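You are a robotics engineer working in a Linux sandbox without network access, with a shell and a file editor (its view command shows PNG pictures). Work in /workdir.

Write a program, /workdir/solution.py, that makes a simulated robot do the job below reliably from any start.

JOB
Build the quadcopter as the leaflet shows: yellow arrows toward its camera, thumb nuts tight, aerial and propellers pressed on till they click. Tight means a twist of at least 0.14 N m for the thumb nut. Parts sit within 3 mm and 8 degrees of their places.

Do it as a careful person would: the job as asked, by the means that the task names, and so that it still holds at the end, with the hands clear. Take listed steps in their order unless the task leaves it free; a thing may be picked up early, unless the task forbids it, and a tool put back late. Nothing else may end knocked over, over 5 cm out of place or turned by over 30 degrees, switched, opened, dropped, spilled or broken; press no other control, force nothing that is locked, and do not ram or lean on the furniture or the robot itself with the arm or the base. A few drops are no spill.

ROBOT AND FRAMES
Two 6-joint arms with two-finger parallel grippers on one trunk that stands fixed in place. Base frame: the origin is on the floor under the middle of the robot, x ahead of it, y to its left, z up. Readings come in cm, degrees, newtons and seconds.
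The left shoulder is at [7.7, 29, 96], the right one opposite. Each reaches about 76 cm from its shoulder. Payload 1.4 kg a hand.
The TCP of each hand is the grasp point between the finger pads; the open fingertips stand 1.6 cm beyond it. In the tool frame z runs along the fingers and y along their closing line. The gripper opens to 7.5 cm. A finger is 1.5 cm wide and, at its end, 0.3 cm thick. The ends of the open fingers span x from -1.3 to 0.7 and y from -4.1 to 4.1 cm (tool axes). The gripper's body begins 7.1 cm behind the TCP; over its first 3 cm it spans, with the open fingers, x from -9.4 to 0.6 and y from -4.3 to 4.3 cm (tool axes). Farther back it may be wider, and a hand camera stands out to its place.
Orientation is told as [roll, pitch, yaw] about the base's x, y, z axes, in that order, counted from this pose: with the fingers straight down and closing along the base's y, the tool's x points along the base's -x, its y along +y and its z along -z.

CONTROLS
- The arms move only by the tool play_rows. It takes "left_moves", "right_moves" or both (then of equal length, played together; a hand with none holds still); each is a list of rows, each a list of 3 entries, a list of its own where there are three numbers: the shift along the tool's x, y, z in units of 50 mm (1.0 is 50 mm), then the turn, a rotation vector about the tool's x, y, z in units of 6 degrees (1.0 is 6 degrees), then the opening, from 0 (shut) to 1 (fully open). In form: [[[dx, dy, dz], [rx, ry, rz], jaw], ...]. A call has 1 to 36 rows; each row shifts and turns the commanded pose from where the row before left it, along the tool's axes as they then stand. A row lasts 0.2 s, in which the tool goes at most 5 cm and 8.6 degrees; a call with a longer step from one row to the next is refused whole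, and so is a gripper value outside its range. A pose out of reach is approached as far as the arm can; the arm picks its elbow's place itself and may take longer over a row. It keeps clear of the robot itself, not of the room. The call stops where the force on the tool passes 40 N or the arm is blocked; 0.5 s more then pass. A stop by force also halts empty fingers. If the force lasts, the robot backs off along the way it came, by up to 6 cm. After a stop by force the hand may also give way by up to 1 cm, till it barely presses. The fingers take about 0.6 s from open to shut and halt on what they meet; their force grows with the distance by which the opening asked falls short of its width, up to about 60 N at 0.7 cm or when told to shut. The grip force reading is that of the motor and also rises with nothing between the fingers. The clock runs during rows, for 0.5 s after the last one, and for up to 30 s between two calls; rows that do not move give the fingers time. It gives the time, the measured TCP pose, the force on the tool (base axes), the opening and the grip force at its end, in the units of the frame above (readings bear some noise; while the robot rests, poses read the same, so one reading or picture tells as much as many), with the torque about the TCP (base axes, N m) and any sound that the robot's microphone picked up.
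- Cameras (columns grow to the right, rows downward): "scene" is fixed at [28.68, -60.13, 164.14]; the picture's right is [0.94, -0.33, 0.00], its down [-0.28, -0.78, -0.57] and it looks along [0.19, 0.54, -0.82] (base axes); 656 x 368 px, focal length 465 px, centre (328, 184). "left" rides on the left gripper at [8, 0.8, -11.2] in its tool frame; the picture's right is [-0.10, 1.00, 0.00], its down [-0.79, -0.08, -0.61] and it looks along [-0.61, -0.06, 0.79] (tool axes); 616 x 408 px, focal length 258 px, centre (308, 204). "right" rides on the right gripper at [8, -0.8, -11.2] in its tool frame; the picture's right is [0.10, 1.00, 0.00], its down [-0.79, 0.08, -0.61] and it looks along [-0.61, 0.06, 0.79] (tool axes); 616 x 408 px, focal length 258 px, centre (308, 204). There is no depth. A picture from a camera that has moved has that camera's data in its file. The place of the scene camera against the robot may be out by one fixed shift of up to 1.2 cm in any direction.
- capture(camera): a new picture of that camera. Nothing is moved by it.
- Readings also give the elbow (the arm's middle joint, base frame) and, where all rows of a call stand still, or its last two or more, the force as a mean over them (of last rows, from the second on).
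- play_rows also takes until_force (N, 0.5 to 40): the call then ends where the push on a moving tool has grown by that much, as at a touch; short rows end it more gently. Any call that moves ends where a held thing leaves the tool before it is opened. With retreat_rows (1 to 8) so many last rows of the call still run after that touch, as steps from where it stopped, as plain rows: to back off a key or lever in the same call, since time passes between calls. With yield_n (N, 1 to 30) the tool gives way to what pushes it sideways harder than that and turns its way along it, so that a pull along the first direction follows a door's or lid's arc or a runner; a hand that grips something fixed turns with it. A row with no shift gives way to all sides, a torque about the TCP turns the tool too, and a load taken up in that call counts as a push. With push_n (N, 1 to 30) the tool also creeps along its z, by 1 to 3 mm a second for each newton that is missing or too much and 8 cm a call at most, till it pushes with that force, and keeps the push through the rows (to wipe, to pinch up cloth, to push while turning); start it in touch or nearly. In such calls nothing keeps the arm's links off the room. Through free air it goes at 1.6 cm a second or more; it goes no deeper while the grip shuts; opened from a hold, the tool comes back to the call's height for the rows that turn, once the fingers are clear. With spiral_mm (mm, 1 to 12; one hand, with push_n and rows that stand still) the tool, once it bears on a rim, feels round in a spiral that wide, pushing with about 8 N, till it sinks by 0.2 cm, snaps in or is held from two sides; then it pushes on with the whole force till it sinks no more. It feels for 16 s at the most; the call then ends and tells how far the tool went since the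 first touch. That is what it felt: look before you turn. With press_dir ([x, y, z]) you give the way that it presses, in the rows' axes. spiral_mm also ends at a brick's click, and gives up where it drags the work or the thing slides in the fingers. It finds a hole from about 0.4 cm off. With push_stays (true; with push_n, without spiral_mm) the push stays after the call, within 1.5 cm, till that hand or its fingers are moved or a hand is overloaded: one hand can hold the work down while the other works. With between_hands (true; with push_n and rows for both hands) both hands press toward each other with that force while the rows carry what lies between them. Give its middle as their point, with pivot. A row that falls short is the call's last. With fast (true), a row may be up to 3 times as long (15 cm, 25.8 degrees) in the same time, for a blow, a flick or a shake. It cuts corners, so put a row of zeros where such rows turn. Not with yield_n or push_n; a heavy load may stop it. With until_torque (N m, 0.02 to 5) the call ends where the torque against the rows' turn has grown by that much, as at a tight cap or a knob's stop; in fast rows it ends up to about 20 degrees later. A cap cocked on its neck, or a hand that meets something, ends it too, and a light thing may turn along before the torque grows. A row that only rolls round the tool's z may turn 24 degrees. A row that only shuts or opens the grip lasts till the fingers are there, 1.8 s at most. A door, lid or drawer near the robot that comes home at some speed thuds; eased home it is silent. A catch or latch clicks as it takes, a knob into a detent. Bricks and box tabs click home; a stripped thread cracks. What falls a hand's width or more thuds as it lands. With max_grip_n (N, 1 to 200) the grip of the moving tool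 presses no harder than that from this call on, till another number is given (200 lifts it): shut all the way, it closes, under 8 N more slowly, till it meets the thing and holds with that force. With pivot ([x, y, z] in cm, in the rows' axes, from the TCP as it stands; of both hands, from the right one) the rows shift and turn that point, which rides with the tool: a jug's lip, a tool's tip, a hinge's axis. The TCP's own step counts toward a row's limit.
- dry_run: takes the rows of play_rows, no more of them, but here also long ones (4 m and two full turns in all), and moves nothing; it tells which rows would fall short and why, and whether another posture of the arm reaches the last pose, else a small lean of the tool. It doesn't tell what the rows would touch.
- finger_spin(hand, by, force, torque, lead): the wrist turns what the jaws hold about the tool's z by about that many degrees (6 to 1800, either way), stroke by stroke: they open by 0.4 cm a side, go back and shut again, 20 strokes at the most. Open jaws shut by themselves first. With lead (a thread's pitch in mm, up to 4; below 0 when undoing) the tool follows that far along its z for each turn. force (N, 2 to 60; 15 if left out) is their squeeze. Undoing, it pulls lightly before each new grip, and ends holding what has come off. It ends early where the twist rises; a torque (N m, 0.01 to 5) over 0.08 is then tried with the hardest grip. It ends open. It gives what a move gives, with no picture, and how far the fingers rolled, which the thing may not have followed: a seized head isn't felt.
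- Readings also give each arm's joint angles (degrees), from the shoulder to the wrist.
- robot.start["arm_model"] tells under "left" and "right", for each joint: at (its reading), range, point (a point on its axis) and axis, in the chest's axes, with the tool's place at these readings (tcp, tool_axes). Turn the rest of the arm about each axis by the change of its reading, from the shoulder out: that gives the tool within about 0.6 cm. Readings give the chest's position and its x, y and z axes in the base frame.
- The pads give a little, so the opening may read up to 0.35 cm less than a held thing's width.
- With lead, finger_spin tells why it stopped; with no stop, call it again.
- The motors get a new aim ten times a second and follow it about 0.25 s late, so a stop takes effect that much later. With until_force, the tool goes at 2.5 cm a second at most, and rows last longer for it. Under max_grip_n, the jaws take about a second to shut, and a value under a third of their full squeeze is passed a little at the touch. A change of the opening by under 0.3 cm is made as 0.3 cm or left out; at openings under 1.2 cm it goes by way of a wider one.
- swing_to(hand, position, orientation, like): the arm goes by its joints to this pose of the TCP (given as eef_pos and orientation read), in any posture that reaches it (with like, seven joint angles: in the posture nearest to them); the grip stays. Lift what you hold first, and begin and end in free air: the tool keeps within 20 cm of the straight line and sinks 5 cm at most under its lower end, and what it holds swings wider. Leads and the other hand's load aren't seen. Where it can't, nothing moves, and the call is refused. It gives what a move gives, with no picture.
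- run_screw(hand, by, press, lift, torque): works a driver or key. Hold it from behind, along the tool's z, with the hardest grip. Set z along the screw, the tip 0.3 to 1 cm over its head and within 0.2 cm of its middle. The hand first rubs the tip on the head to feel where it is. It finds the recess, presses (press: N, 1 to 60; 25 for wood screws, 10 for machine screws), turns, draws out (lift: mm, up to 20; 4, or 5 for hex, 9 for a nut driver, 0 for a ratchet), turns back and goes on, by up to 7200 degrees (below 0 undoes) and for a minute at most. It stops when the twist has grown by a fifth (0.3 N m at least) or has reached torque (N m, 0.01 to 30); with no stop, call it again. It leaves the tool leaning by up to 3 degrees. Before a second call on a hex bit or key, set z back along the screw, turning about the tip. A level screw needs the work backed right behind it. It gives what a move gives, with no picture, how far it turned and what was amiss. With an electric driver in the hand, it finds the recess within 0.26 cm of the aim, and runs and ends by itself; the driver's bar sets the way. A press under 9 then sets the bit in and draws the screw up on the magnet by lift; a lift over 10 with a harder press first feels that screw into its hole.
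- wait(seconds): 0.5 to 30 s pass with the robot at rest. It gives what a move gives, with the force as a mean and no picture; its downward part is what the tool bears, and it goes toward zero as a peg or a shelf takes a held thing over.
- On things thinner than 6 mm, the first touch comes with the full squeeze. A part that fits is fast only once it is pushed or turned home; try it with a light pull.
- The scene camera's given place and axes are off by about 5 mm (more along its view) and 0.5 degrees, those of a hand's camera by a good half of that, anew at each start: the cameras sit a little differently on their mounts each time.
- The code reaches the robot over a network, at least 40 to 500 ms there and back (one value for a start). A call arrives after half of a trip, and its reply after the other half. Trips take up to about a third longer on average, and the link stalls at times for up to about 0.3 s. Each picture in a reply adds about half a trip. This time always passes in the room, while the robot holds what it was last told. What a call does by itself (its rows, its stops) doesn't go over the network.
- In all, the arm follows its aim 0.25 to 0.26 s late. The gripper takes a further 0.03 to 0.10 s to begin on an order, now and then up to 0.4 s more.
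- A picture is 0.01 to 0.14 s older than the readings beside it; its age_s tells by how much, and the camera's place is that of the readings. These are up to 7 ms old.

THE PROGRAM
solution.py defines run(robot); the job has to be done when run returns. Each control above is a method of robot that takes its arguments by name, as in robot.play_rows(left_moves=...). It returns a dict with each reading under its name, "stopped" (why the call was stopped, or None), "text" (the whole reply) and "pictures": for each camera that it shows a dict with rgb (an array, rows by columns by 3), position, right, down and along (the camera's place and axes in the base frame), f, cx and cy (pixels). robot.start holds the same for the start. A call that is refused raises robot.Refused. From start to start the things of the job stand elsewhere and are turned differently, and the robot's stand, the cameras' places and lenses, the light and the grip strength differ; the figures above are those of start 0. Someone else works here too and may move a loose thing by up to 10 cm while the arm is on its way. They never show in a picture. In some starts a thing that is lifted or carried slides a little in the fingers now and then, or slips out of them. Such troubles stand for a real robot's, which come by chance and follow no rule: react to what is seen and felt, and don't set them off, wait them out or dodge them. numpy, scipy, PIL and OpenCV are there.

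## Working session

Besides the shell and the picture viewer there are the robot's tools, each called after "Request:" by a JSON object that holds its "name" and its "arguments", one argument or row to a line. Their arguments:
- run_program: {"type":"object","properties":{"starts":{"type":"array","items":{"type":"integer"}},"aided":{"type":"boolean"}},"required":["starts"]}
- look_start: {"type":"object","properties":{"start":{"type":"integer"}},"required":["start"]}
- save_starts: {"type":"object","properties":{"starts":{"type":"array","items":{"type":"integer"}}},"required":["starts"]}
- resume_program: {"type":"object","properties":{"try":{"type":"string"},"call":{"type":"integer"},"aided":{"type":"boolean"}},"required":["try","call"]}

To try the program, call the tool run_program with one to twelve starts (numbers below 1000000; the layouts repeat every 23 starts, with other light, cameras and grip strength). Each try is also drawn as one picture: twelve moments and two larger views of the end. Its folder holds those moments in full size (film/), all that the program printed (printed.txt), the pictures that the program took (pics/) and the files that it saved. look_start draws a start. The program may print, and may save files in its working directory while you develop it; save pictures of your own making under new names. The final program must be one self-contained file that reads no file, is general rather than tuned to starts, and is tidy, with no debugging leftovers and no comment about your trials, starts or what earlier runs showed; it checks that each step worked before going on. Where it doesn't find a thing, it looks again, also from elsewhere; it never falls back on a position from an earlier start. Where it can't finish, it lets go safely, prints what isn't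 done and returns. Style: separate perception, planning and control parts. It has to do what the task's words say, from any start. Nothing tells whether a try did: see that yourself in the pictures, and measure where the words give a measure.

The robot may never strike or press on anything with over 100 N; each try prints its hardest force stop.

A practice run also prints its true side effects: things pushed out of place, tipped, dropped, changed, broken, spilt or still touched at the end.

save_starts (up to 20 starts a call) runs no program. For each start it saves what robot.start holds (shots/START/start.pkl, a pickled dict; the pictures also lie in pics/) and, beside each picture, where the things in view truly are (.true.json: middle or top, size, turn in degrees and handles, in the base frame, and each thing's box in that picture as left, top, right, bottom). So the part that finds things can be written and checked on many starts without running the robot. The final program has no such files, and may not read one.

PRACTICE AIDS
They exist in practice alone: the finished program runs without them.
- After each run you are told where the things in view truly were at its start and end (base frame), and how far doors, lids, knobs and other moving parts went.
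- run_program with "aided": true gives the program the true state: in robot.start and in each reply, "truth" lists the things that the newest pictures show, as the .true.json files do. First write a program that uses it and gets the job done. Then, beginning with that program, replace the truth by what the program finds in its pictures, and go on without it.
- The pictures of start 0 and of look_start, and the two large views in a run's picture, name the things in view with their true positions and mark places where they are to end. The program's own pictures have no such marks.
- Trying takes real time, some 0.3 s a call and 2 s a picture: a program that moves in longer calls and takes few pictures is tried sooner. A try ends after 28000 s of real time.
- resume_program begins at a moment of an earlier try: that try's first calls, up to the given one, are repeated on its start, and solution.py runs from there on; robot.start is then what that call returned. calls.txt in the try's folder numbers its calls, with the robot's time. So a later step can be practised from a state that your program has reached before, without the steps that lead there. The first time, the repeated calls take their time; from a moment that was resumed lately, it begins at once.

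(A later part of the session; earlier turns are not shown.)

```bash
cd /workdir; grep -v " glide " runs/015_start1/trace.txt | cut -c1-260 | tail -n +150; cat src/70_control.py
```

```text
1498.7 #186 taken True w 1.45/1.57 [-2.3 -0. 5.5 0.2 -6.7 -0.9]
1498.7 #186 ADAPTED [-2.3 -0. 5.5 0.2 -6.7 -0.9] rear right green propeller (62.7,7.3,82.3) L54 b-45
1506.9 #187 travel left True [-3.8 -3.3 2.9 -0.3 0. -0.4] other (58.3,-10.3,83.9) L21 b-19
1508.5 #190 measure [0.1 0.04] [ 1.5 0.2 -2.1 -0.4 4.7 1. ] [ 0.1 0. -0.3 0.2 -0.4 0.1] fix [ 0.9 0.2 -1.6 -0. -0.1 -0.1] [ 3.6 -5.5 -3.5 0.2 -0.3 -0.2]
1511.9 #193 measure [0.1 0.05] [ 0.8 -0.1 -1.2 1.4 1.7 0.9] [ 0.1 -0.1 0.4 0.2 -0.1 -0.2] fix [ 0.4 -0.8 -0.8 0. -0. -0.2] [ 3.8 -6.7 -5.4 -0.4 -0.1 -0.8]
1517.1 #195 press 5 3 part [ -6. 3.4 -12.2 0.7 1.9 0.4] F [ 1.5 -0.3 2.2] 
1517.1 #195 engaged True
1520.5 #196 press 12 23 part [ 4. -3.2 1.3 -0.1 -1.2 0.1] F [1.4 0.4 0.3] 
1523.8 #197 press 12 26 part [ 1.3 -1.6 2.7 -0.5 -1.2 0.1] F [ 7.9 -2.4 -3.4] 
1527.3 #198 press 12 30 part [ 1.3 -0.9 1.3 -0.6 -1.2 0.1] F [-0.3 0.6 1.3] 
1530.8 #199 press 12 32 part [ 3.5 -1. 1.1 -0.8 -1.5 -0.2] F [-3.1 0.5 0.8] 
1532.7 #200 press 5 0 part [-0.4 1.6 0.5 -0.1 -0.2 0.2] F [-0.1 -0.4 -0.9] 
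1534.1 #201 press 2 0 part [ 0.3 -0.4 -0.1 -0.2 -0.5 0. ] F [-5.7 1.5 3. ] 
1534.1 #201 fast False
1540.5 #204 travel left True [-3.2 -0. -8.6 -0. 0.6 -0.3] other (43.9,-40.1,95.7) L15 b-0
1541.9 #207 measure [0.12 0.1 ] [ 3.1 0.5 -6. -1.2 4. -0.2] [-0.1 -0.2 0.6 0.2 0.1 -0.8] fix [-0.3 -2. 0.4 -0.1 0. -0.4] [ 3.5 -4.3 -0.3 0. -0.3 -1.1]
1541.9 #207 ADAPTED [ 3.1 0.5 -6. -1.2 4. -0.2] rear right green propeller (63.1,6.9,82.0) L64 b-44
1541.9 #207 ADAPTED [ 3.1 0.5 -6. -1.2 4. -0.2] rear right green propeller (63.1,6.9,82.0) L64 b-44
1545.7 #208 travel left True [-2.9 -2.9 -4.6 0.1 0.6 -0. ] other (43.5,-40.5,95.7) L15 b1
1547.2 #211 measure [0.16 0.11] [ 0.7 0.1 -1.3 0.2 0.2 0.5] [ 0. 0.2 -0.3 1.1 -0.3 -0.9] fix [-0.8 -2.1 1.9 -0.2 0. -0.4] [ 5.2 -5.6 -0.2 -0. -0.5 -1.1]
1550.6 #214 measure [0.14 0.12] [ 0.7 -0.1 -0.6 -3. 2.9 -1.4] [ 0. -0. -0.4 0.1 -0.1 -0.2] fix [-0.4 -1.4 -0.1 0.2 -0.2 -0.4] [ 5.5 -5.2 -0.3 -0.1 -0.5 -1. ]
1556.0 #216 press 5 3 part [-3.3 -1.9 -5.9 -0.5 1.3 0. ] F [ 0. -0.5 0.4] 
1556.0 #216 engaged True
1559.4 #217 press 12 23 part [-0.4 -0.9 0.7 -0.5 0.2 -0.4] F [ 0.1 -0.6 1.1] 
1562.7 #218 press 12 26 part [ 2. -0.8 1.8 -0.4 -0.4 -0.1] F [ 0. 0.2 -0.5] 
1566.2 #219 press 12 30 part [ 4. -1.5 -2.2 -0.2 -1. -0.5] F [-2. -0.5 -0.1] 
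1570.8 #220 press 12 32 part [ 4. 0.2 1.6 -0.3 -1. -0. ] F [ 3. -2.3 -2.8] 
1572.7 #221 press 5 0 part [ 2.3 0.2 1.1 -0.1 -0.5 0. ] F [ 1. -0.7 -0.7] 
1574.0 #222 press 2 0 part [ 1.4 -0.5 1.1 -0.4 -0.3 -0.2] F [-0.8 0.2 0.3] 
1574.0 #222 fast False
1576.8 #224 SET ASIDE
1581.2 #225 travel left True [-1.7 -1.1 -2.6 -0.4 0.5 -0.6] other (43.3,-40.6,95.6) L15 b0
1581.2 #226 IN HAND [ -3.9 -0.4 -4.1 -14.8 18.7 -4.6] 0.23
1581.2 #226 ADAPTED [ -0.3 -0.1 -7.4 -12.8 29.1 -4.7] spot (39.1,-19.3,76.6) L96 b-3
1585.6 #227 !! left hand out of reach, approached as far as the arm can: row 12 (row 12: the arm would meet the robot's body; short by 1.7 cm and 1.0 degrees)
1585.6 #227 !! RESUME left [ 8. 10.1 71.4 0. 1. -0.1]
1585.6 #227 !! travel left False [ 6.6 8.9 71.2 0. 1.2 -0. ] other (43.3,-40.6,95.7) L15 b0
1586.8 #228 !! left hand out of reach, approached as far as the arm can: row 1 (row 1: the arm would meet the robot's body; short by 1.7 cm and 1.0 degrees)
1586.8 #228 !! RESUME left [ 2.7 46.4 69. -0.1 0.3 4.6]
1586.8 #228 !! travel left False [ 1.6 44.8 70.8 -0.2 -0. 4.6] other (43.3,-40.6,95.7) L15 b0
1587.9 #229 !! left hand out of reach, approached as far as the arm can: row 1 (row 1: the arm would meet the robot's body; short by 1.8 cm and 1.0 degrees)
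1587.9 #229 !! RESUME left [ 7.4 26. 71.2 0. -0.4 -3.1]
1587.9 #229 !! travel left False [ 5.8 24.5 70.7 0. -0. -3.1] other (43.3,-40.6,95.7) L15 b0
1589.0 #230 !! left hand out of reach, approached as far as the arm can: row 1 (row 1: the arm would meet the robot's body; short by 0.8 cm and 1.0 degrees)
1589.0 #230 !! RESUME left [ 15.8 11.2 114.3 -1.2 -0.1 0.6]
1593.5 #233 SEARCH [ 40.97 -18.44 86.11]
1598.4 #234 travel left True [10.2 10.4 11.5 -1.3 -0.3 0.9] other (43.4,-27.2,83.3) L2 b3
1605.7 #237 !! RESUME left [11.4 13.4 10.1 -1. -0.2 0.6]
1607.5 #238 travel left True [ 8.6 14.8 8. -1.2 0.6 2.2] other (53.0,-20.3,84.6) L-2 b-108
1619.7 #242 travel left True [ 5.5 13.8 4.1 -1.2 0.5 2.2] other (52.3,-23.0,81.3) L34 b80
1619.7 #244 SEARCHED [ 40.97 -18.44 76. ] gone [] found [('green propeller', array([ 39.01, -18.81, 75.91]), np.float64(-0.06), 0.45)] missing []
1619.7 #244 MOVE green propeller left (37.1,-19.0,76.9) L-49 b-175 -> (63.2,6.6,82.8) L45 b-46 rear right green propeller cost 9.1
1627.5 #245 !! RESUME left [11.5 15.7 7. -1.2 0.9 2.3]
1629.3 #246 travel left True [13.1 13. 6. -1.4 0.4 2. ] other (44.1,-40.1,95.8) L14 b-0
1629.3 #247 refit green propeller 0.45 [-0.1 -0.5 0.3 3.1 -3.4 0.5]
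1643.1 #257 taken True w 1.42/1.57 [-1.8 -0.2 6.2 0.6 -3.7 -0.9]
1643.1 #257 ADAPTED [-1.8 -0.2 6.2 0.6 -3.7 -0.9] rear right green propeller (63.0,6.8,83.2) L41 b-46
1646.3 #258 !! stopped in row 6 (left hand): the held thing left the tool; the commanded pose is now the measured one
Traceback (most recent call last):
  File "solution.py", line 2865, in body
    try: f()
         ~^^
  File "solution.py", line 2864, in <lambda>
    for f in (lambda: until(b, b.steps[4][2:3]), lambda: b.tighten(b.steps[4][2]), lambda: harder(b), lambda: until(b, b.steps[6][2:3])):
                                                                                                              ~~~~~^^^^^^^^^^^^^^^^^^^^
  File "solution.py", line 2848, in until
    b.carry_out(b.planner.next_move([slots]))
    ~~~~~~~~~~~^^^^^^^^^^^^^^^^^^^^^^^^^^^^^^
  File "solution.py", line 2683, in carry_out
    if not (self.fit(hand, move.leaving, move.grip) and slot.part):
            ~~~~~~~~^^^^^^^^^^^^^^^^^^^^^^^^^^^^^^^
  File "solution.py", line 2430, in fit
    if not self.bring(hand, seat, margin) or self.adapted(hand, leaving, grip) is not leaving:
           ~~~~~~~~~~^^^^^^^^^^^^^^^^^^^^
  File "solution.py", line 2460, in bring
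    if not self.watched(hand, tools, 0, apply(seat.pose, entry * Z), margin):
           ~~~~~~~~~~~~^^^^^^^^^^^^^^^^^^^^^^^^^^^^^^^^^^^^^^^^^^^^^^^^^^^^^
  File "solution.py", line 2444, in watched
    return self.travel(hand, tools[0], opening, watch)
           ~~~~~~~~~~~^^^^^^^^^^^^^^^^^^^^^^^^^^^^^^^^
  File "solution.py", line 2735, in call
    r = inner(self, *a, **k)
  File "solution.py", line 2239, in travel
    if self.rig.follow(moves):
       ~~~~~~~~~~~~~~~^^^^^^^
  File "solution.py", line 2166, in follow
    if self.play(moves, free=True):
       ~~~~~~~~~^^^^^^^^^^^^^^^^^^
  File "solution.py", line 2735, in call
    r = inner(self, *a, **k)
  File "solution.py", line 2128, in play
    self._take(reply, moves)
    ~~~~~~~~~~^^^^^^^^^^^^^^
  File "solution.py", line 2735, in call
    r = inner(self, *a, **k)
  File "solution.py", line 2146, in _take
    raise Dropped(hand)
<run_path>.Dropped: <<run_path>.Hand object at 0x7f717c6038c0>



# ==================================================================================== control: arms

class Dropped(Exception):
    """The part that a hand held has left its fingers."""


def twist_between(a, b):
    """The shift and the rotation vector from pose a to pose b, in the base frame."""
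    return np.r_[b[:3, 3] - a[:3, 3], rotvec(b[:3, :3] @ a[:3, :3].T)]


def twisted(at, twist):
    return pose(Rotation.from_rotvec(twist[3:]).as_matrix() @ at[:3, :3], at[:3, 3] + twist[:3])


class Hand:
    """One arm: its newest readings, what it was last told, and the part that it holds.

    Each joint stays behind its command by its friction, in the sense of its last turn, and by its sag.
    """
    FRICTION = rad([0.06, 0.42, 0.1, 0.1, 0.12, 0.09])

    def __init__(self, start, side):
        self.side, self.chain, self.opening, self.stance = side, Chain(start, side), FULL_OPENING, None
        self.take(start)
        self.command, self.sag = self.stance.read, np.zeros(6)
        self.held = self.grip = self.held_width = None

    @property
    def tool(self):
        return self.stance.tool

    @property
    def part_pose(self):
        return self.tool @ self.held.pose

    def take(self, reply):
        side, fix = self.side, self.stance.fix if self.stance else np.eye(4)
        self.stance = Stance(self.chain, read_pose(reply, side), read_joints(reply, side), reply[side + "_width"], fix)
        self.force, self.moment = np.array(reply[side + "_ft_force"]), np.array(reply[side + "_moment"])

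    def hold_belief(self, spread):
        """That the held part lies flat and midway between the pads, and may have slid so far along them."""
        slid = self.held.pose @ self.grip
        mean = nudge(offset(np.eye(4), slid) * [1, 0, 1, 0, 1, 0]) @ inverse(self.grip)
        return self.held.belief((spread, 0.05, spread), (1.2, 15 * spread, 1.2), mean)

    def commands_for(self, route):
        """The poses to tell the arm so that its tool truly follows the route."""
        return self.chain.command_for(self.chain.reachable(route @ inverse(self.stance.fix)))

    def led(self, route, forces=0.0, aslant=False):
        """The commands for a route that make up for sag and friction, and press the held part down with these forces."""
        commands = self.commands_for(route)
        joints, sense, senses = self.chain.solve(commands)[0], np.zeros(6), []
        for step in np.diff(joints, axis=0, prepend=[self.chain.solve(self.stance.read)[0]]):
            sense = np.clip(sense + step / (0.2 * self.FRICTION), -1, 1)
            senses.append(sense)
        ahead = joints + self.sag + np.array(senses) * self.FRICTION
        if self.held:
            ahead += np.reshape(forces, (-1, 1)) * self.chain.lead(joints, self.held.pose[:3, 3], aslant)
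        return self._turned(commands, joints, self.chain.within_limits(ahead, rad(0.4), rad(7)))

    def _turned(self, poses, joints, other_joints):
        return self.chain.forward(other_joints)[0] @ inverse(self.chain.forward(joints)[0]) @ poses

    def resume(self):
        """Takes the command to be the one under which the arm would rest where it is."""
        joints = self.chain.solve(self.stance.read)[0]
        self.command = self._turned(self.stance.read, joints, joints + self.sag)

    def strays(self):
        """Whether the tool rests farther from its command than sag and friction account for."""
        miss = offset(self.command, self.stance.read)
        return norm(miss[:3]) > 2 or norm(miss[3:]) > rad(3)

    def twist_about(self, point):
        """The torque in N m on the hand about the upright axis through a point."""
        return (self.moment + np.cross(self.tool[:3, 3] - point, self.force) / 100)[2]

    def learn(self, before, commands):
        """Takes in how far the joints have come to rest from where a free move should have left them."""
        expected = self.chain.solve(before)[0]
        for joints in self.chain.solve(np.array(commands))[0] - self.sag:
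            expected = np.clip(expected, joints - self.FRICTION, joints + self.FRICTION)
        self.sag += 0.75 * np.clip(expected - self.chain.solve(self.stance.read)[0], -rad(1.5), rad(1.5))


class Rig:
    """Sends rows to both hands, takes pictures and keeps the readings."""
    ROWS = 36

    def __init__(self, robot):
        self.robot, self.heard = robot, ""
        self.hands = [Hand(robot.start, side) for side in SIDES]

    def hand(self, side):
        return self.hands[SIDES.index(side)]

    def other(self, hand):
        return self.hands[hand is self.hands[0]]

    def play(self, moves, free=False, **options):
        """Plays lists of (commanded pose, opening) for one hand or both; tells why it was stopped, if it was."""
        before = {hand: hand.stance.read for hand in moves}
        rows = {hand.side: self._rows(hand, steps) for hand, steps in moves.items()}
        count = max(map(len, rows.values()))
        for own in rows.values():
            own += [[[0, 0, 0], [0, 0, 0], own[-1][2]]] * (count - len(own))
        size = math.ceil(count / math.ceil(count / self.ROWS))
        for first in range(0, count, size):
            reply = self.robot.play_rows(**{side + "_moves": own[first:first + size] for side, own in rows.items()}, **options)
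            self._take(reply, moves)
            if reply["stopped"]:
                return reply["stopped"]
        for hand, steps in moves.items() if free else []:
            if not hand.strays():
                hand.learn(before[hand], [command for command, _ in steps])
        return None

    def _take(self, reply, moving):
        self.heard += str(reply.get("heard", ""))
        for hand in self.hands:
            hand.take(reply)
            if hand in moving and reply["stopped"]:
                hand.command = hand.stance.read
            elif f"{hand.side} hand out of reach" in reply["text"]:
                hand.resume()
        for hand in self.hands:
            if hand.held and hand.stance.width < (0.15 if "left the tool" in str(reply["stopped"]) else 0.4 * hand.held_width - 0.1):
                raise Dropped(hand)

    @staticmethod
    def _rows(hand, steps):
        rows = []
        for target, opening in steps:
            way = offset(hand.command, target)
            for command in blend(hand.command, target, max(1, math.ceil(max(norm(way[:3]) / 4.9, norm(way[3:]) / rad(8.5))))):
                step = offset(hand.command, command)
                rows.append([(step[:3] / 5).tolist(), (step[3:] / rad(6)).tolist(), float(min(opening / FULL_OPENING, 1))])
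                hand.command, hand.opening = command, opening
        return rows

    def follow(self, routes):
        """Moves hands along routes through free air, each to end with its opening; tells whether all went well."""
        moves = {}
        for hand, (route, opening) in routes.items():
            hand.stance.fix = np.eye(4)
            commands = hand.commands_for(route)
            moves[hand] = [(command, hand.opening if k < 2 else opening) for k, command in enumerate([*commands, commands[-1]])]
        if self.play(moves, free=True):
            return False
        astray, (left, right) = [hand for hand in moves if hand.strays()], self.hands
        if arm_gaps(left.chain, left.tool[None], right.chain, right.tool[None]).min() > 2 * ARMS_APART:
            for hand in astray:
                hand.resume()
        return not astray

    def trace(self, hand, route, opening=None, free=False, **options):
        """Leads a hand along a short route, a pose a row; given an opening, the fingers go there first."""
        first = [] if opening is None else [(hand.command, opening)]
        opening = hand.opening if opening is None else opening
        return self.play({hand: first + [(command, opening) for command in hand.led(np.array(route))]}, free, **options)

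    def glide(self, hand, target, speed=0.8, free=True):
        """Moves a hand straight to a near target, by up to so many cm a row and easing out."""
        way = twist_between(hand.tool, target)
        count = math.ceil(max(norm(way[:3]), 12 * norm(way[3:])) / speed + 1.2)
        shares = 1 - (1 - np.arange(1, count + 1) / count) ** 1.6
        return self.trace(hand, [twisted(hand.tool, share * way) for share in shares], free=free)

    def settle(self, hand, target, level=0.06, height=0.12, tries=4):
        """Glides to a target till the readings put the TCP that near to it; tells whether they do."""
        for attempt in range(tries + 1):
            miss = twist_between(hand.tool, target)
            if norm(miss[:2]) < level and abs(miss[2]) < height and norm(miss[3:]) < rad(0.6):
                return True
            if attempt == tries or self.glide(hand, target):
                return False

    def press(self, hand, poses, forces, aslant=False):
        """Takes the held part through these poses while it presses down with these forces."""
        return self.play({hand: [(command, 0) for command in hand.led(np.array(poses) @ inverse(hand.held.pose), forces, aslant)]})

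    def stroke(self, hand, tools, opening, grip):
        """Takes the open hand back through these poses, and then forth with the fingers shut to this grip in N, or open."""
        back, forth = np.split(hand.led(np.concatenate([tools[-2::-1], tools[1:], tools[-1:], tools[-1:]])), [len(tools) - 1])
        steps = [(command, opening) for command in [hand.command, *back, back[-1]]]
        steps += [(command, 0 if grip else opening) for command in [back[-1], *forth]]
        return self.play({hand: steps}, max_grip_n=grip or 200)

    def shut(self, hand):
        self.play({hand: [(hand.command, 0)] * 4}, max_grip_n=200)

    def open(self, hand, opening):
        self.play({hand: [(hand.command, opening)]})

    def look(self, *hands):
        stances = {hand.side: hand.stance for hand in self.hands}
        return [View(self.robot.capture(camera=hand.side)["pictures"][hand.side], hand.side, stances) for hand in hands]
```

```bash
cd /workdir; cat src/80_job.py
```

```text
# ========================================================================= control: handling parts

class Handler:
    """Moves the hands about, looks with them, and takes parts up and puts them down."""
    HOVER = 3.0

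    def __init__(self, robot):
        self.rig = Rig(robot)
        self.scene = self.planner = None

    def relief(self):
        return self.planner.fixed_relief(self.scene.loose) if self.planner else Relief([])

    def travel(self, hand, goal, opening, other_goal=None):
        """Takes a hand to a pose through free air, and the other one to its goal or out of the way; tells if it is there."""
        other = self.rig.other(hand)
        for _ in range(2):
            routes = self._routes(hand, goal, other_goal)
            if routes is None:
                return False
            moves = {hand: (routes[0], opening)} | ({other: (routes[1], FULL_OPENING)} if np.ptp(routes[1], axis=0).any() else {})
            if self.rig.follow(moves):
                break
        return norm(hand.tool[:3, 3] - goal[:3, 3]) < 2.5

    def _routes(self, hand, goal, other_goal):
        """Routes of equal length for both hands, by way of poses at the sides if they would come too near."""
        other, relief = self.rig.other(hand), self.relief()

        def route(own, start, end):
            load = apply(own.held.pose, own.held.shape.cloud) if own.held else np.zeros((0, 3))
            return start[None] if start is end else route_between(own.chain, start, end, relief, load)

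        if other_goal is None:
            roomy = arm_gaps(hand.chain, route(hand, hand.tool, goal), other.chain, other.tool[None]).min() > 3 * ARMS_APART
            other_goal = other.tool if roomy else home_pose(other.chain)
        for by_way_of in ([], [(hand.tool, aside_pose(other.chain))], [(aside_pose(hand.chain), aside_pose(other.chain))]):
            stops = [(hand.tool, other.tool), *by_way_of, (goal, other_goal)]
            legs = [staggered([hand.chain, other.chain], [route(hand, a[0], b[0]), route(other, a[1], b[1])])
                    for a, b in zip(stops, stops[1:])]
            if all(legs):
                return [np.concatenate(own) for own in zip(*legs)]
        return None

    def go_home(self):
        left, right = self.rig.hands
        self.travel(left, home_pose(left.chain), FULL_OPENING, home_pose(right.chain))

    def look(self, *hands):
        views = self.rig.look(*hands)
        if self.scene:
            self.scene.balance(views)
        return views

    def look_from(self, stations):
        """Pictures from both hands at each of these pairs of poses."""
        views, (left, right) = [], self.rig.hands
        for left_goal, right_goal in stations:
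            self.travel(left, left_goal, FULL_OPENING, right_goal)
            views += self.look(left, right)
        return views

    def survey(self, scatter):
        return self.look_from(survey_stations(self.relief(), scatter))

    def look_round(self, place, count):
        return self.look_from(round_of(self.scene.chains, place, count, self.relief()))

    def search(self, place=None):
        """Looks for missing parts: round the place where one was lost, then over the whole mat, then on the drone."""
        scene = self.scene
        if place is not None:
            place = np.r_[place[:2], MAT_TOP + 1]
            scene.search_near(self.look_round(place, 3), place)
        if place is None or any(map(scene.missing, LOOSE_KINDS)):
            scene.search(self.survey(1))
        if any(map(scene.missing, LOOSE_KINDS)):
            scene.search_near(self.look_round(scene.built[0].middle, 4), scene.built[0].middle)

    def lose(self, part):
        self.scene.loose.remove(part)
        self.search(part.middle)

    def take(self, hand, move):
        """Grips the move's part and lifts it; tells whether the hand then holds it."""
        part, rig, scene = move.taking.part, self.rig, self.scene
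        grasp = inverse(part.pose) @ move.taking.pose @ move.grip
        if not self._come_over(hand, part, grasp, move.taking.opening):
            return False
        rig.settle(hand, moved(part.pose @ grasp, 1.4 * Z), 0.25 * (move.taking.opening - move.width), 0.5, 2)
        rig.glide(hand, moved(part.pose @ grasp, 0.1 * Z), 0.5)
        rig.settle(hand, part.pose @ grasp, 0.12, 0.13, 3)
        miss = offset(hand.tool, part.pose @ grasp) * [1, 0, 1, 0, 1, 0]
        if norm(miss[:3]) < 0.6:
            rig.shut(hand)
        if hand.opening or abs(hand.stance.width - move.width + 0.1) > 0.35:
            part.failures += 1
            rig.open(hand, move.taking.opening)
            rig.glide(hand, moved(hand.tool, self.HOVER * Z))
            if part.failures % 2:
                self.look_again(hand, part)
            else:
                self.lose(part)
            return False
        scene.loose.remove(part)
        hand.held = Body(part.shape, nudge(miss) @ inverse(move.grip), hand.side, part.kind)
        hand.grip, hand.held_width = move.grip, hand.stance.width
        scene.carried.append(hand.held)
        rig.glide(hand, moved(hand.tool, self.HOVER * Z), 1.2)
        self.check_hold(hand)
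        return True

    def _come_over(self, hand, part, grasp, opening):
        """Brings the open hand over a part; tells whether its camera finds the part as it was planned for."""
        expected, scene = part.pose, self.scene
        if not self.travel(hand, moved(part.pose @ grasp, self.HOVER * Z), opening):
            part.failures += 1
            return False
        first = self.look(hand)
        score = scene.refit(part, first, 0.35)
        if score < scene.DOUBTFUL:
            self.lose(part)
            return False
        if not part.kind.alike(part.pose, expected, 0.7, 8):
            part.failures += 1
            return False
        self.rig.glide(hand, moved(part.pose @ grasp, 1.6 * Z))
        second = self.look(hand)
        scene.best_fit(part, [part.pose], first + second, (0.15, 0.15, 0.1), (3, 3, 6 / part.shape.radius))
        if agreement(part, second, scene.bodies) < score / 2:
            self.rig.glide(hand, moved(hand.tool, self.HOVER * Z))
            self.look_again(hand, part)
            return False
        return True

    def look_again(self, hand, part):
        """Fits a lying part anew with the camera of the hand that is over it, and searches if that doesn't show it."""
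        if self.scene.refit(part, self.look(hand), 0.4) < self.scene.DOUBTFUL:
            self.lose(part)

    def check_hold(self, hand):
        """Measures with the hand's own camera how its part lies in the fingers."""
        views, scene = self.look(hand), self.scene
        Fit(views, scene.bodies, Unknowns({hand.held: hand.hold_belief(0.2)}, [], [])).run(10, 6, 3)
        if agreement(hand.held, views, scene.bodies) < scene.CONVINCING and scene.find_in_hand(hand.held, views):
            hand.grip = inverse(hand.held.pose)

    def adapted(self, hand, leaving, grip):
        """The way of leaving the held part that was planned for this grip, or another one if it has slid far."""
        slide = offset(np.eye(4), hand.held.pose @ grip)
        if norm(slide[:3]) < 0.35 and norm(slide[3:]) < rad(7):
            return leaving
        return self.planner.adapted(hand.chain, hand.held, hand.held_width, leaving)

    def release(self, hand):
        """Forgets the hold on a part; returns the part as it was last held."""
        part = Body(hand.held.shape, hand.part_pose, kind=hand.held.kind)
        self.scene.carried.remove(hand.held)
        hand.held = None
        return part

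    def let_go(self, hand, play):
        """Opens the fingers and lifts the hand off the part, which it returns."""
        part = self.release(hand)
        self.rig.trace(hand, [hand.tool])
        self.rig.open(hand, hand.held_width + 0.1 + 2 * play)
        self.rig.glide(hand, moved(hand.tool, self.HOVER * Z))
        return part

    def put_down(self, hand, leaving):
        """Puts the held part down at a spot, if the hand gets there."""
        grip = inverse(hand.held.pose)
        if not self.travel(hand, moved(leaving.pose @ grip, self.HOVER * Z), 0):
            return
        self.check_hold(hand)
        planned, leaving = leaving, self.adapted(hand, leaving, grip) or leaving
        tool = leaving.pose @ inverse(hand.held.pose)
        if leaving is not planned and not self.travel(hand, moved(tool, self.HOVER * Z), 0):
            return
        self.rig.glide(hand, moved(tool, 0.5 * Z))
        self.rig.settle(hand, moved(tool, 0.05 * Z), 0.25, 0.12, 2)
        part = self.let_go(hand, Grips.PLAY)
        part.pose = leaving.rest
        self.scene.loose.append(part)
        self.look_again(hand, part)

    def set_aside(self, hand):
        """Puts the held part on the mat: at a free spot, or else straight down where the hand is."""
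        for _ in range(3):
            leaving = hand.held and self.planner.any_spot(hand.chain, hand.held.kind, inverse(hand.held.pose), hand.held_width, hand.part_pose)
            if leaving:
                self.put_down(hand, leaving)
        if hand.held:
            height = max(apply(hand.part_pose, hand.held.shape.corners)[:, 2].min() - MAT_TOP, 0.5)
            self.rig.trace(hand, moved(hand.tool, -np.arange(0, height, 0.4)[:, None] * Z), until_force=10)
            self.search(self.let_go(hand, Grips.PLAY).middle)


# =========================================================================== control: fitting parts

class Fitter(Handler):
    """Puts held parts into their slots, and makes them fast."""
    NUT_GRIP, NUT_TWIST = 26, 0.16

    def fit(self, hand, leaving, grip):
        """Fits the held part in its slot, where it was to be left with this grip; tells whether that went at the first go."""
        slot, tries = leaving.slot, 0
        for margin in (3, 6, 9, 6):
            leaving, grip = self.adapted(hand, leaving, grip), inverse(hand.held.pose)
            if not (leaving and leaving.slot) or tries == 2:
                break
            seat = Seat(slot, inverse(slot.goal) @ leaving.pose)
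            if not self.bring(hand, seat, margin) or self.adapted(hand, leaving, grip) is not leaving:
                continue
            tries += 1
            if self.engage(hand, seat) and (self.click_home if slot.kind.push else self.lower)(hand, seat):
                self.leave(hand, seat)
                return tries == 1
            self.rig.trace(hand, [hand.tool])
            self.rig.glide(hand, seat.raised(slot.entry + 1.5) @ inverse(hand.held.pose), free=False)
        return False

    def watched(self, hand, tools, opening, point, margin):
        """Takes a hand to the first of these poses, and the other one to where its camera looks on."""
        other = self.rig.other(hand)
        watch = watch_pose(other.chain, other.tool, point, hand.chain, tools, hand.stance.width, self.relief(), self.scene.built, margin)
        return self.travel(hand, tools[0], opening, watch)

    def align(self, hand, seat, spread):
        """Measures with both cameras how the held part lies in the hand and stands to the part that is to bear it."""
        views, scene, host = self.look(*self.rig.hands), self.scene, seat.slot.host.part
        hosts = {} if host.kind is BASE else {host: host.belief(0.03, 0.5)}
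        score = scene.measure({hand.held: hand.hold_belief(spread)} | hosts, views, round(3 + 30 * spread), 5, 3)[0]
        if score < scene.CONVINCING and scene.find_in_hand(hand.held, views):
            hand.grip = inverse(hand.held.pose)
            score = scene.measure({hand.held: hand.hold_belief(spread)} | hosts, views, 5, 3)[0]
        return score > scene.DOUBTFUL / 2

    def bring(self, hand, seat, margin):
        """Takes the held part to just over its slot; tells whether both cameras then show it there."""
        entry = seat.slot.entry
        tools = moved(seat.pose @ inverse(hand.held.pose), np.array([entry + 2.2, 0, entry + 5])[:, None] * Z)
        if not self.watched(hand, tools, 0, apply(seat.pose, entry * Z), margin):
            return False
        self.rig.glide(hand, moved(tools[1], (entry + 1.2) * Z))
        return self.align(hand, seat, 0.25)

    def engage(self, hand, seat):
        """Sets the held part on its post or into its socket; tells whether it has gone in."""
        rig, entry = self.rig, seat.slot.entry
        for attempt in range(3):
            rig.glide(hand, seat.raised(entry + 0.4) @ inverse(hand.held.pose))
            self.align(hand, seat, 0.1)
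            if hand.chain.room(seat.raised(np.array([0, entry])) @ inverse(hand.held.pose)).min() < 0:
                return False
            for aside in [0] + [0.15 * np.exp(1j * (attempt + 2.1 * k)) for k in range(3 * bool(attempt))]:
                mouth = moved(seat.raised(entry), [aside.real, aside.imag, 0])
                rig.settle(hand, moved(mouth, 0.25 * Z) @ inverse(hand.held.pose), 0.07, 0.15, 2)
                rig.press(hand, moved(mouth, np.array([0.1, 0, 0, 0, 0])[:, None] * Z), [0, 0, 1, 2, 3])
                if self.screw_on(hand, seat) if seat.slot.kind is NUT else seat.height_of(hand.part_pose) < entry - min(0.35, entry / 3):
                    return True
                rig.press(hand, moved(mouth, np.array([0, 0.2, 0.3])[:, None] * Z), 0)
        return False

    def holds_fast(self, hand):
        """Whether the held part stays where it is under a light pull."""
        before = hand.part_pose
        self.rig.press(hand, moved(before, np.array([0, 0.4, 0.8, 1.2, 1.2])[:, None] * Z), 0)
        fast = hand.part_pose[2, 3] - before[2, 3] < 0.7
        self.rig.press(hand, [before] * 2, 0)
        return fast

    def screw_on(self, hand, seat):
        """Gives the held nut its first turn on the post; tells whether the thread has taken it."""
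        at = seat.raised(seat.height_of(hand.part_pose))
        self.rig.press(hand, at @ turn(Z, -rad([5, 10, 15, 20, 20, 20])), [3, 3, 3, 3, 1, 0])
        return self.holds_fast(hand)

    def lower(self, hand, seat):
        """Slides the held part down to its seat, and wriggles it where it hangs; tells whether it has come there."""
        if seat.slot.kind is NUT:
            return True
        for force in (2, 3, 4, 5):
            height = seat.height_of(hand.part_pose)
            heights = np.r_[np.arange(height, 0.8, -0.5), np.arange(min(height, 0.8), 0, -0.25), 0, 0]
            self.rig.press(hand, seat.raised(heights), np.r_[np.full(len(heights) - 1, force - 2), force])
            self.align(hand, seat, 0.15)
            height = seat.height_of(hand.part_pose)
            if height < 0.2:
                return True
            phases = np.linspace(0, 4 * np.pi, 21)
            wriggle = turn(Z, rad(5) * np.sin(phases / 2)) @ turn(X, rad(2) * np.sin(phases)) @ turn(Y, rad(2) * np.sin(1.5 * phases))
            self.rig.press(hand, seat.raised(height) @ wriggle, np.minimum(np.arange(len(phases)) - 2, force))
        return False

    def click_home(self, hand, seat):
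        """Presses the held part on, harder each time, till it clicks; tells whether it has, or at least holds a pull."""
        slot, at = seat.slot, seat.raised(seat.height_of(hand.part_pose))
        for force in slot.kind.push * np.array([1, 1.15, 1.3, 1.4]):
            self.rig.heard = ""
            self.rig.press(hand, [at] * 12, force * np.array([0.3, 0.55, 0.75, 0.9, 1, 1, 1, 0.75, 0.5, 0.25, 0, 0]), slot.kind in PROPELLERS)
            slot.fast = "snap" in self.rig.heard or "click" in self.rig.heard
            if slot.fast:
                return True
        return self.holds_fast(hand)

    def leave(self, hand, seat):
        """Lets the part go. Unless it is fast, it counts as fitted only if the cameras then show it in its place."""
        slot, scene = seat.slot, self.scene
        slot.part = part = self.let_go(hand, Grips.LEAST_PLAY)
        scene.built.append(part)
        if slot.fast:
            part.pose = seat.pose
            return
        views = self.look(*self.rig.hands)
        if scene.measure({part: part.belief(0.2, 3)}, views, 10, 5, 3)[0] < scene.CONVINCING:
            scene.best_fit(part, [part.pose, *seat.raised(np.linspace(0, slot.entry, 6))], views, 0.2, 4)
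        self.confirm([slot], views)

    def confirm(self, slots, views):
        """Takes the parts of these slots for loose ones again if the views don't show them in their places."""
        for slot in slots:
            part = slot.part
            shown = agreement(part, views, self.scene.bodies) > self.scene.DOUBTFUL / 2
            if not (shown and slot.holds(part.pose)):
                slot.part = None
                self.scene.built.remove(part)
                self.scene.loose.append(part)
                if not shown:
                    self.lose(part)

    def tighten(self, slot):
        """Turns a nut down its post; it is fast once it resists the twist and the cameras show it on its seat."""
        nut, seat = slot.part, Seat(slot, np.eye(4))
        side, tools = self.planner.stroke(nut, seat.pose)
        hand, opening = self.rig.hand(side), 2 * nut.shape.high[0] + 2 * Grips.LEAST_PLAY
        over = moved(tools[-1], (slot.entry + 1.6) * Z)
        slot.tightenings += 1
        if not self.watched(hand, np.concatenate([[moved(over, Z)], tools[::2]]), opening, nut.middle, 4):
            return
        self.rig.glide(hand, over)
        self.scene.measure({nut: nut.belief((0.02, 0.02, 0.15), 0.5)}, self.look(*self.rig.hands), 6, 3)
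        resists = self.turn_down(hand, tools, opening, nut, max(seat.height_of(nut.pose), 0))
        self.rig.trace(hand, [hand.tool], opening)
        self.rig.glide(hand, moved(hand.tool, self.HOVER * Z))
        views = self.look(*self.rig.hands)
        self.scene.measure({nut: nut.belief((0.05, 0.05, 0.2), 1)}, views, 8, 4, 3)
        slot.fast = resists and seat.height_of(nut.pose) < 0.25
        if not slot.fast:
            self.confirm([slot], views)

    def turn_down(self, hand, tools, opening, nut, height):
        """Turns a nut that stands so high over its seat stroke by stroke; tells whether it has come to resist the twist."""
        rig, advance = self.rig, THREAD_PITCH * (len(tools) - 1) * STROKE_STEP / (2 * np.pi)
        rig.settle(hand, moved(tools[-1], (height + 1.2) * Z), 0.12, 0.3, 2)
        rig.settle(hand, moved(tools[-1], height * Z), 0.15, 0.2, 3)
        rig.stroke(hand, moved(tools, height * Z), opening, 0)
        idle, firm = hand.twist_about(nut.middle), 0
        for _ in range(math.ceil((height + 0.25) / advance)):
            if rig.stroke(hand, moved(tools, height * Z), opening, self.NUT_GRIP) or abs(hand.stance.width - 2 * nut.shape.high[0] + 0.1) > 0.3:
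                break
            nut.pose, height = moved(nut.pose, -min(advance, height) * Z), max(height - advance, 0)
            twist = hand.twist_about(nut.middle)
            firm = firm + 1 if twist - idle > self.NUT_TWIST else 0
            if firm == 3:
                return True
            if not firm:
                idle += 0.2 * (twist - idle)
        return False


# ================================================================================= control: the job

class Builder(Fitter):
    """Goes through the leaflet step by step, and looks each step over before the next."""
    MOST_ROUNDS, MOST_DEAD_ENDS, MOST_TIGHTENINGS = 110, 5, 4

    def __init__(self, robot):
        super().__init__(robot)
        self.steps, self.checked, self.dead_ends = [], 0, 0

    def begin(self):
        """Surveys the table; tells whether the base plate is found."""
        for scatter in (0, 1, 1):
            self.scene = Scene(self.survey(scatter), {hand.side: hand.chain for hand in self.rig.hands})
            if self.scene.built:
                self.planner, self.steps = Planner(self.scene), leaflet_steps(self.scene.built[0])
                if any(map(self.scene.missing, LOOSE_KINDS)):
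                    self.search()
                return True
        return False

    def build(self):
        """Works till all steps are checked or nothing more can be done, and ends with the hands empty and clear."""
        for _ in range(self.MOST_ROUNDS):
            if self.checked == len(self.steps) or self.dead_ends == self.MOST_DEAD_ENDS:
                break
            self.guarded(self.advance)
        self.guarded(self.empty_hands)
        self.go_home()

    def guarded(self, action):
        """Runs an action, and looks for the part if one slips out of the fingers on the way."""
        try:
            action()
        except Dropped as dropped:
            hand = dropped.args[0]
            place = self.let_go(hand, Grips.PLAY).middle
            self.search(place)
            self.doubt(place)

    def doubt(self, place):
        """Has the last finished step looked over again if something has gone amiss near the drone while no nut holds it."""
        if norm((place - self.scene.built[0].middle)[:2]) < 16 and not any(slot.fast for step in self.steps for slot in step):
            self.checked = min(self.checked, max(sum(all(slot.done for slot in step) for step in self.steps) - 1, 0))

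    def empty_hands(self):
        for hand in self.rig.hands:
            if hand.held:
                self.set_aside(hand)

    def advance(self):
        """Does the next thing that the first unchecked step needs."""
        step = self.steps[self.checked]
        self.empty_hands()
        self.adopt(step)
        slack = [slot for slot in step if slot.kind is NUT and slot.part and not slot.fast and slot.tightenings < self.MOST_TIGHTENINGS]
        if slack:
            self.tighten(slack[0])
        elif all(slot.part for slot in step):
            self.checked += self.inspect(step)
        elif move := self.planner.next_move(self.open_steps()):
            self.carry_out(move)
        else:
            self.dead_ends += 1
            self.search()

    def open_steps(self):
        return [slots for slots in ([slot for slot in step if not slot.part] for step in self.steps) if slots]

    def adopt(self, step):
        """Counts those parts as fitted that were taken for loose ones, but sit in their slots."""
        for slot, part in itertools.product(step, list(self.scene.loose)):
            if not slot.part and part.kind is slot.kind and (slot.fast or not slot.kind.push) and slot.holds(part.pose):
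                slot.part = part
                self.scene.loose.remove(part)
                self.scene.built.append(part)

    def inspect(self, step):
        """Looks from all round at the parts of a step that aren't fast; tells whether they sit in their slots."""
        slots = [slot for slot in step if not slot.fast]
        if slots:
            views = self.look_round(np.mean([slot.part.middle for slot in slots], 0), 2)
            self.scene.measure({slot.part: slot.part.belief(0.1, 2) for slot in slots}, views, 8, 4, 3)
            self.confirm(slots, views)
        return all(slot.part for slot in step)

    def carry_out(self, move):
        hand, slot = self.rig.hand(move.side), move.leaving.slot
        if not self.take(hand, move):
            return
        if not slot:
            self.put_down(hand, self.adapted(hand, move.leaving, move.grip) or move.leaving)
            return
        slot.tried.append(move.leaving.pose @ move.grip)
        if not (self.fit(hand, move.leaving, move.grip) and slot.part):
            self.doubt(slot.goal[:3, 3])

    def undone(self):
        return [slot.name + (" isn't known to be fast" if slot.part else " isn't fitted") for step in self.steps for slot in step if not slot.done]


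def run(robot):
    builder = Builder(robot)
    if builder.begin():
        builder.build()
        print("Not done: " + "; ".join(builder.undone()) + "." if builder.undone() else "The quadcopter is built.")
    else:
        print("Not done: the base plate wasn't found, so nothing was built.")
```

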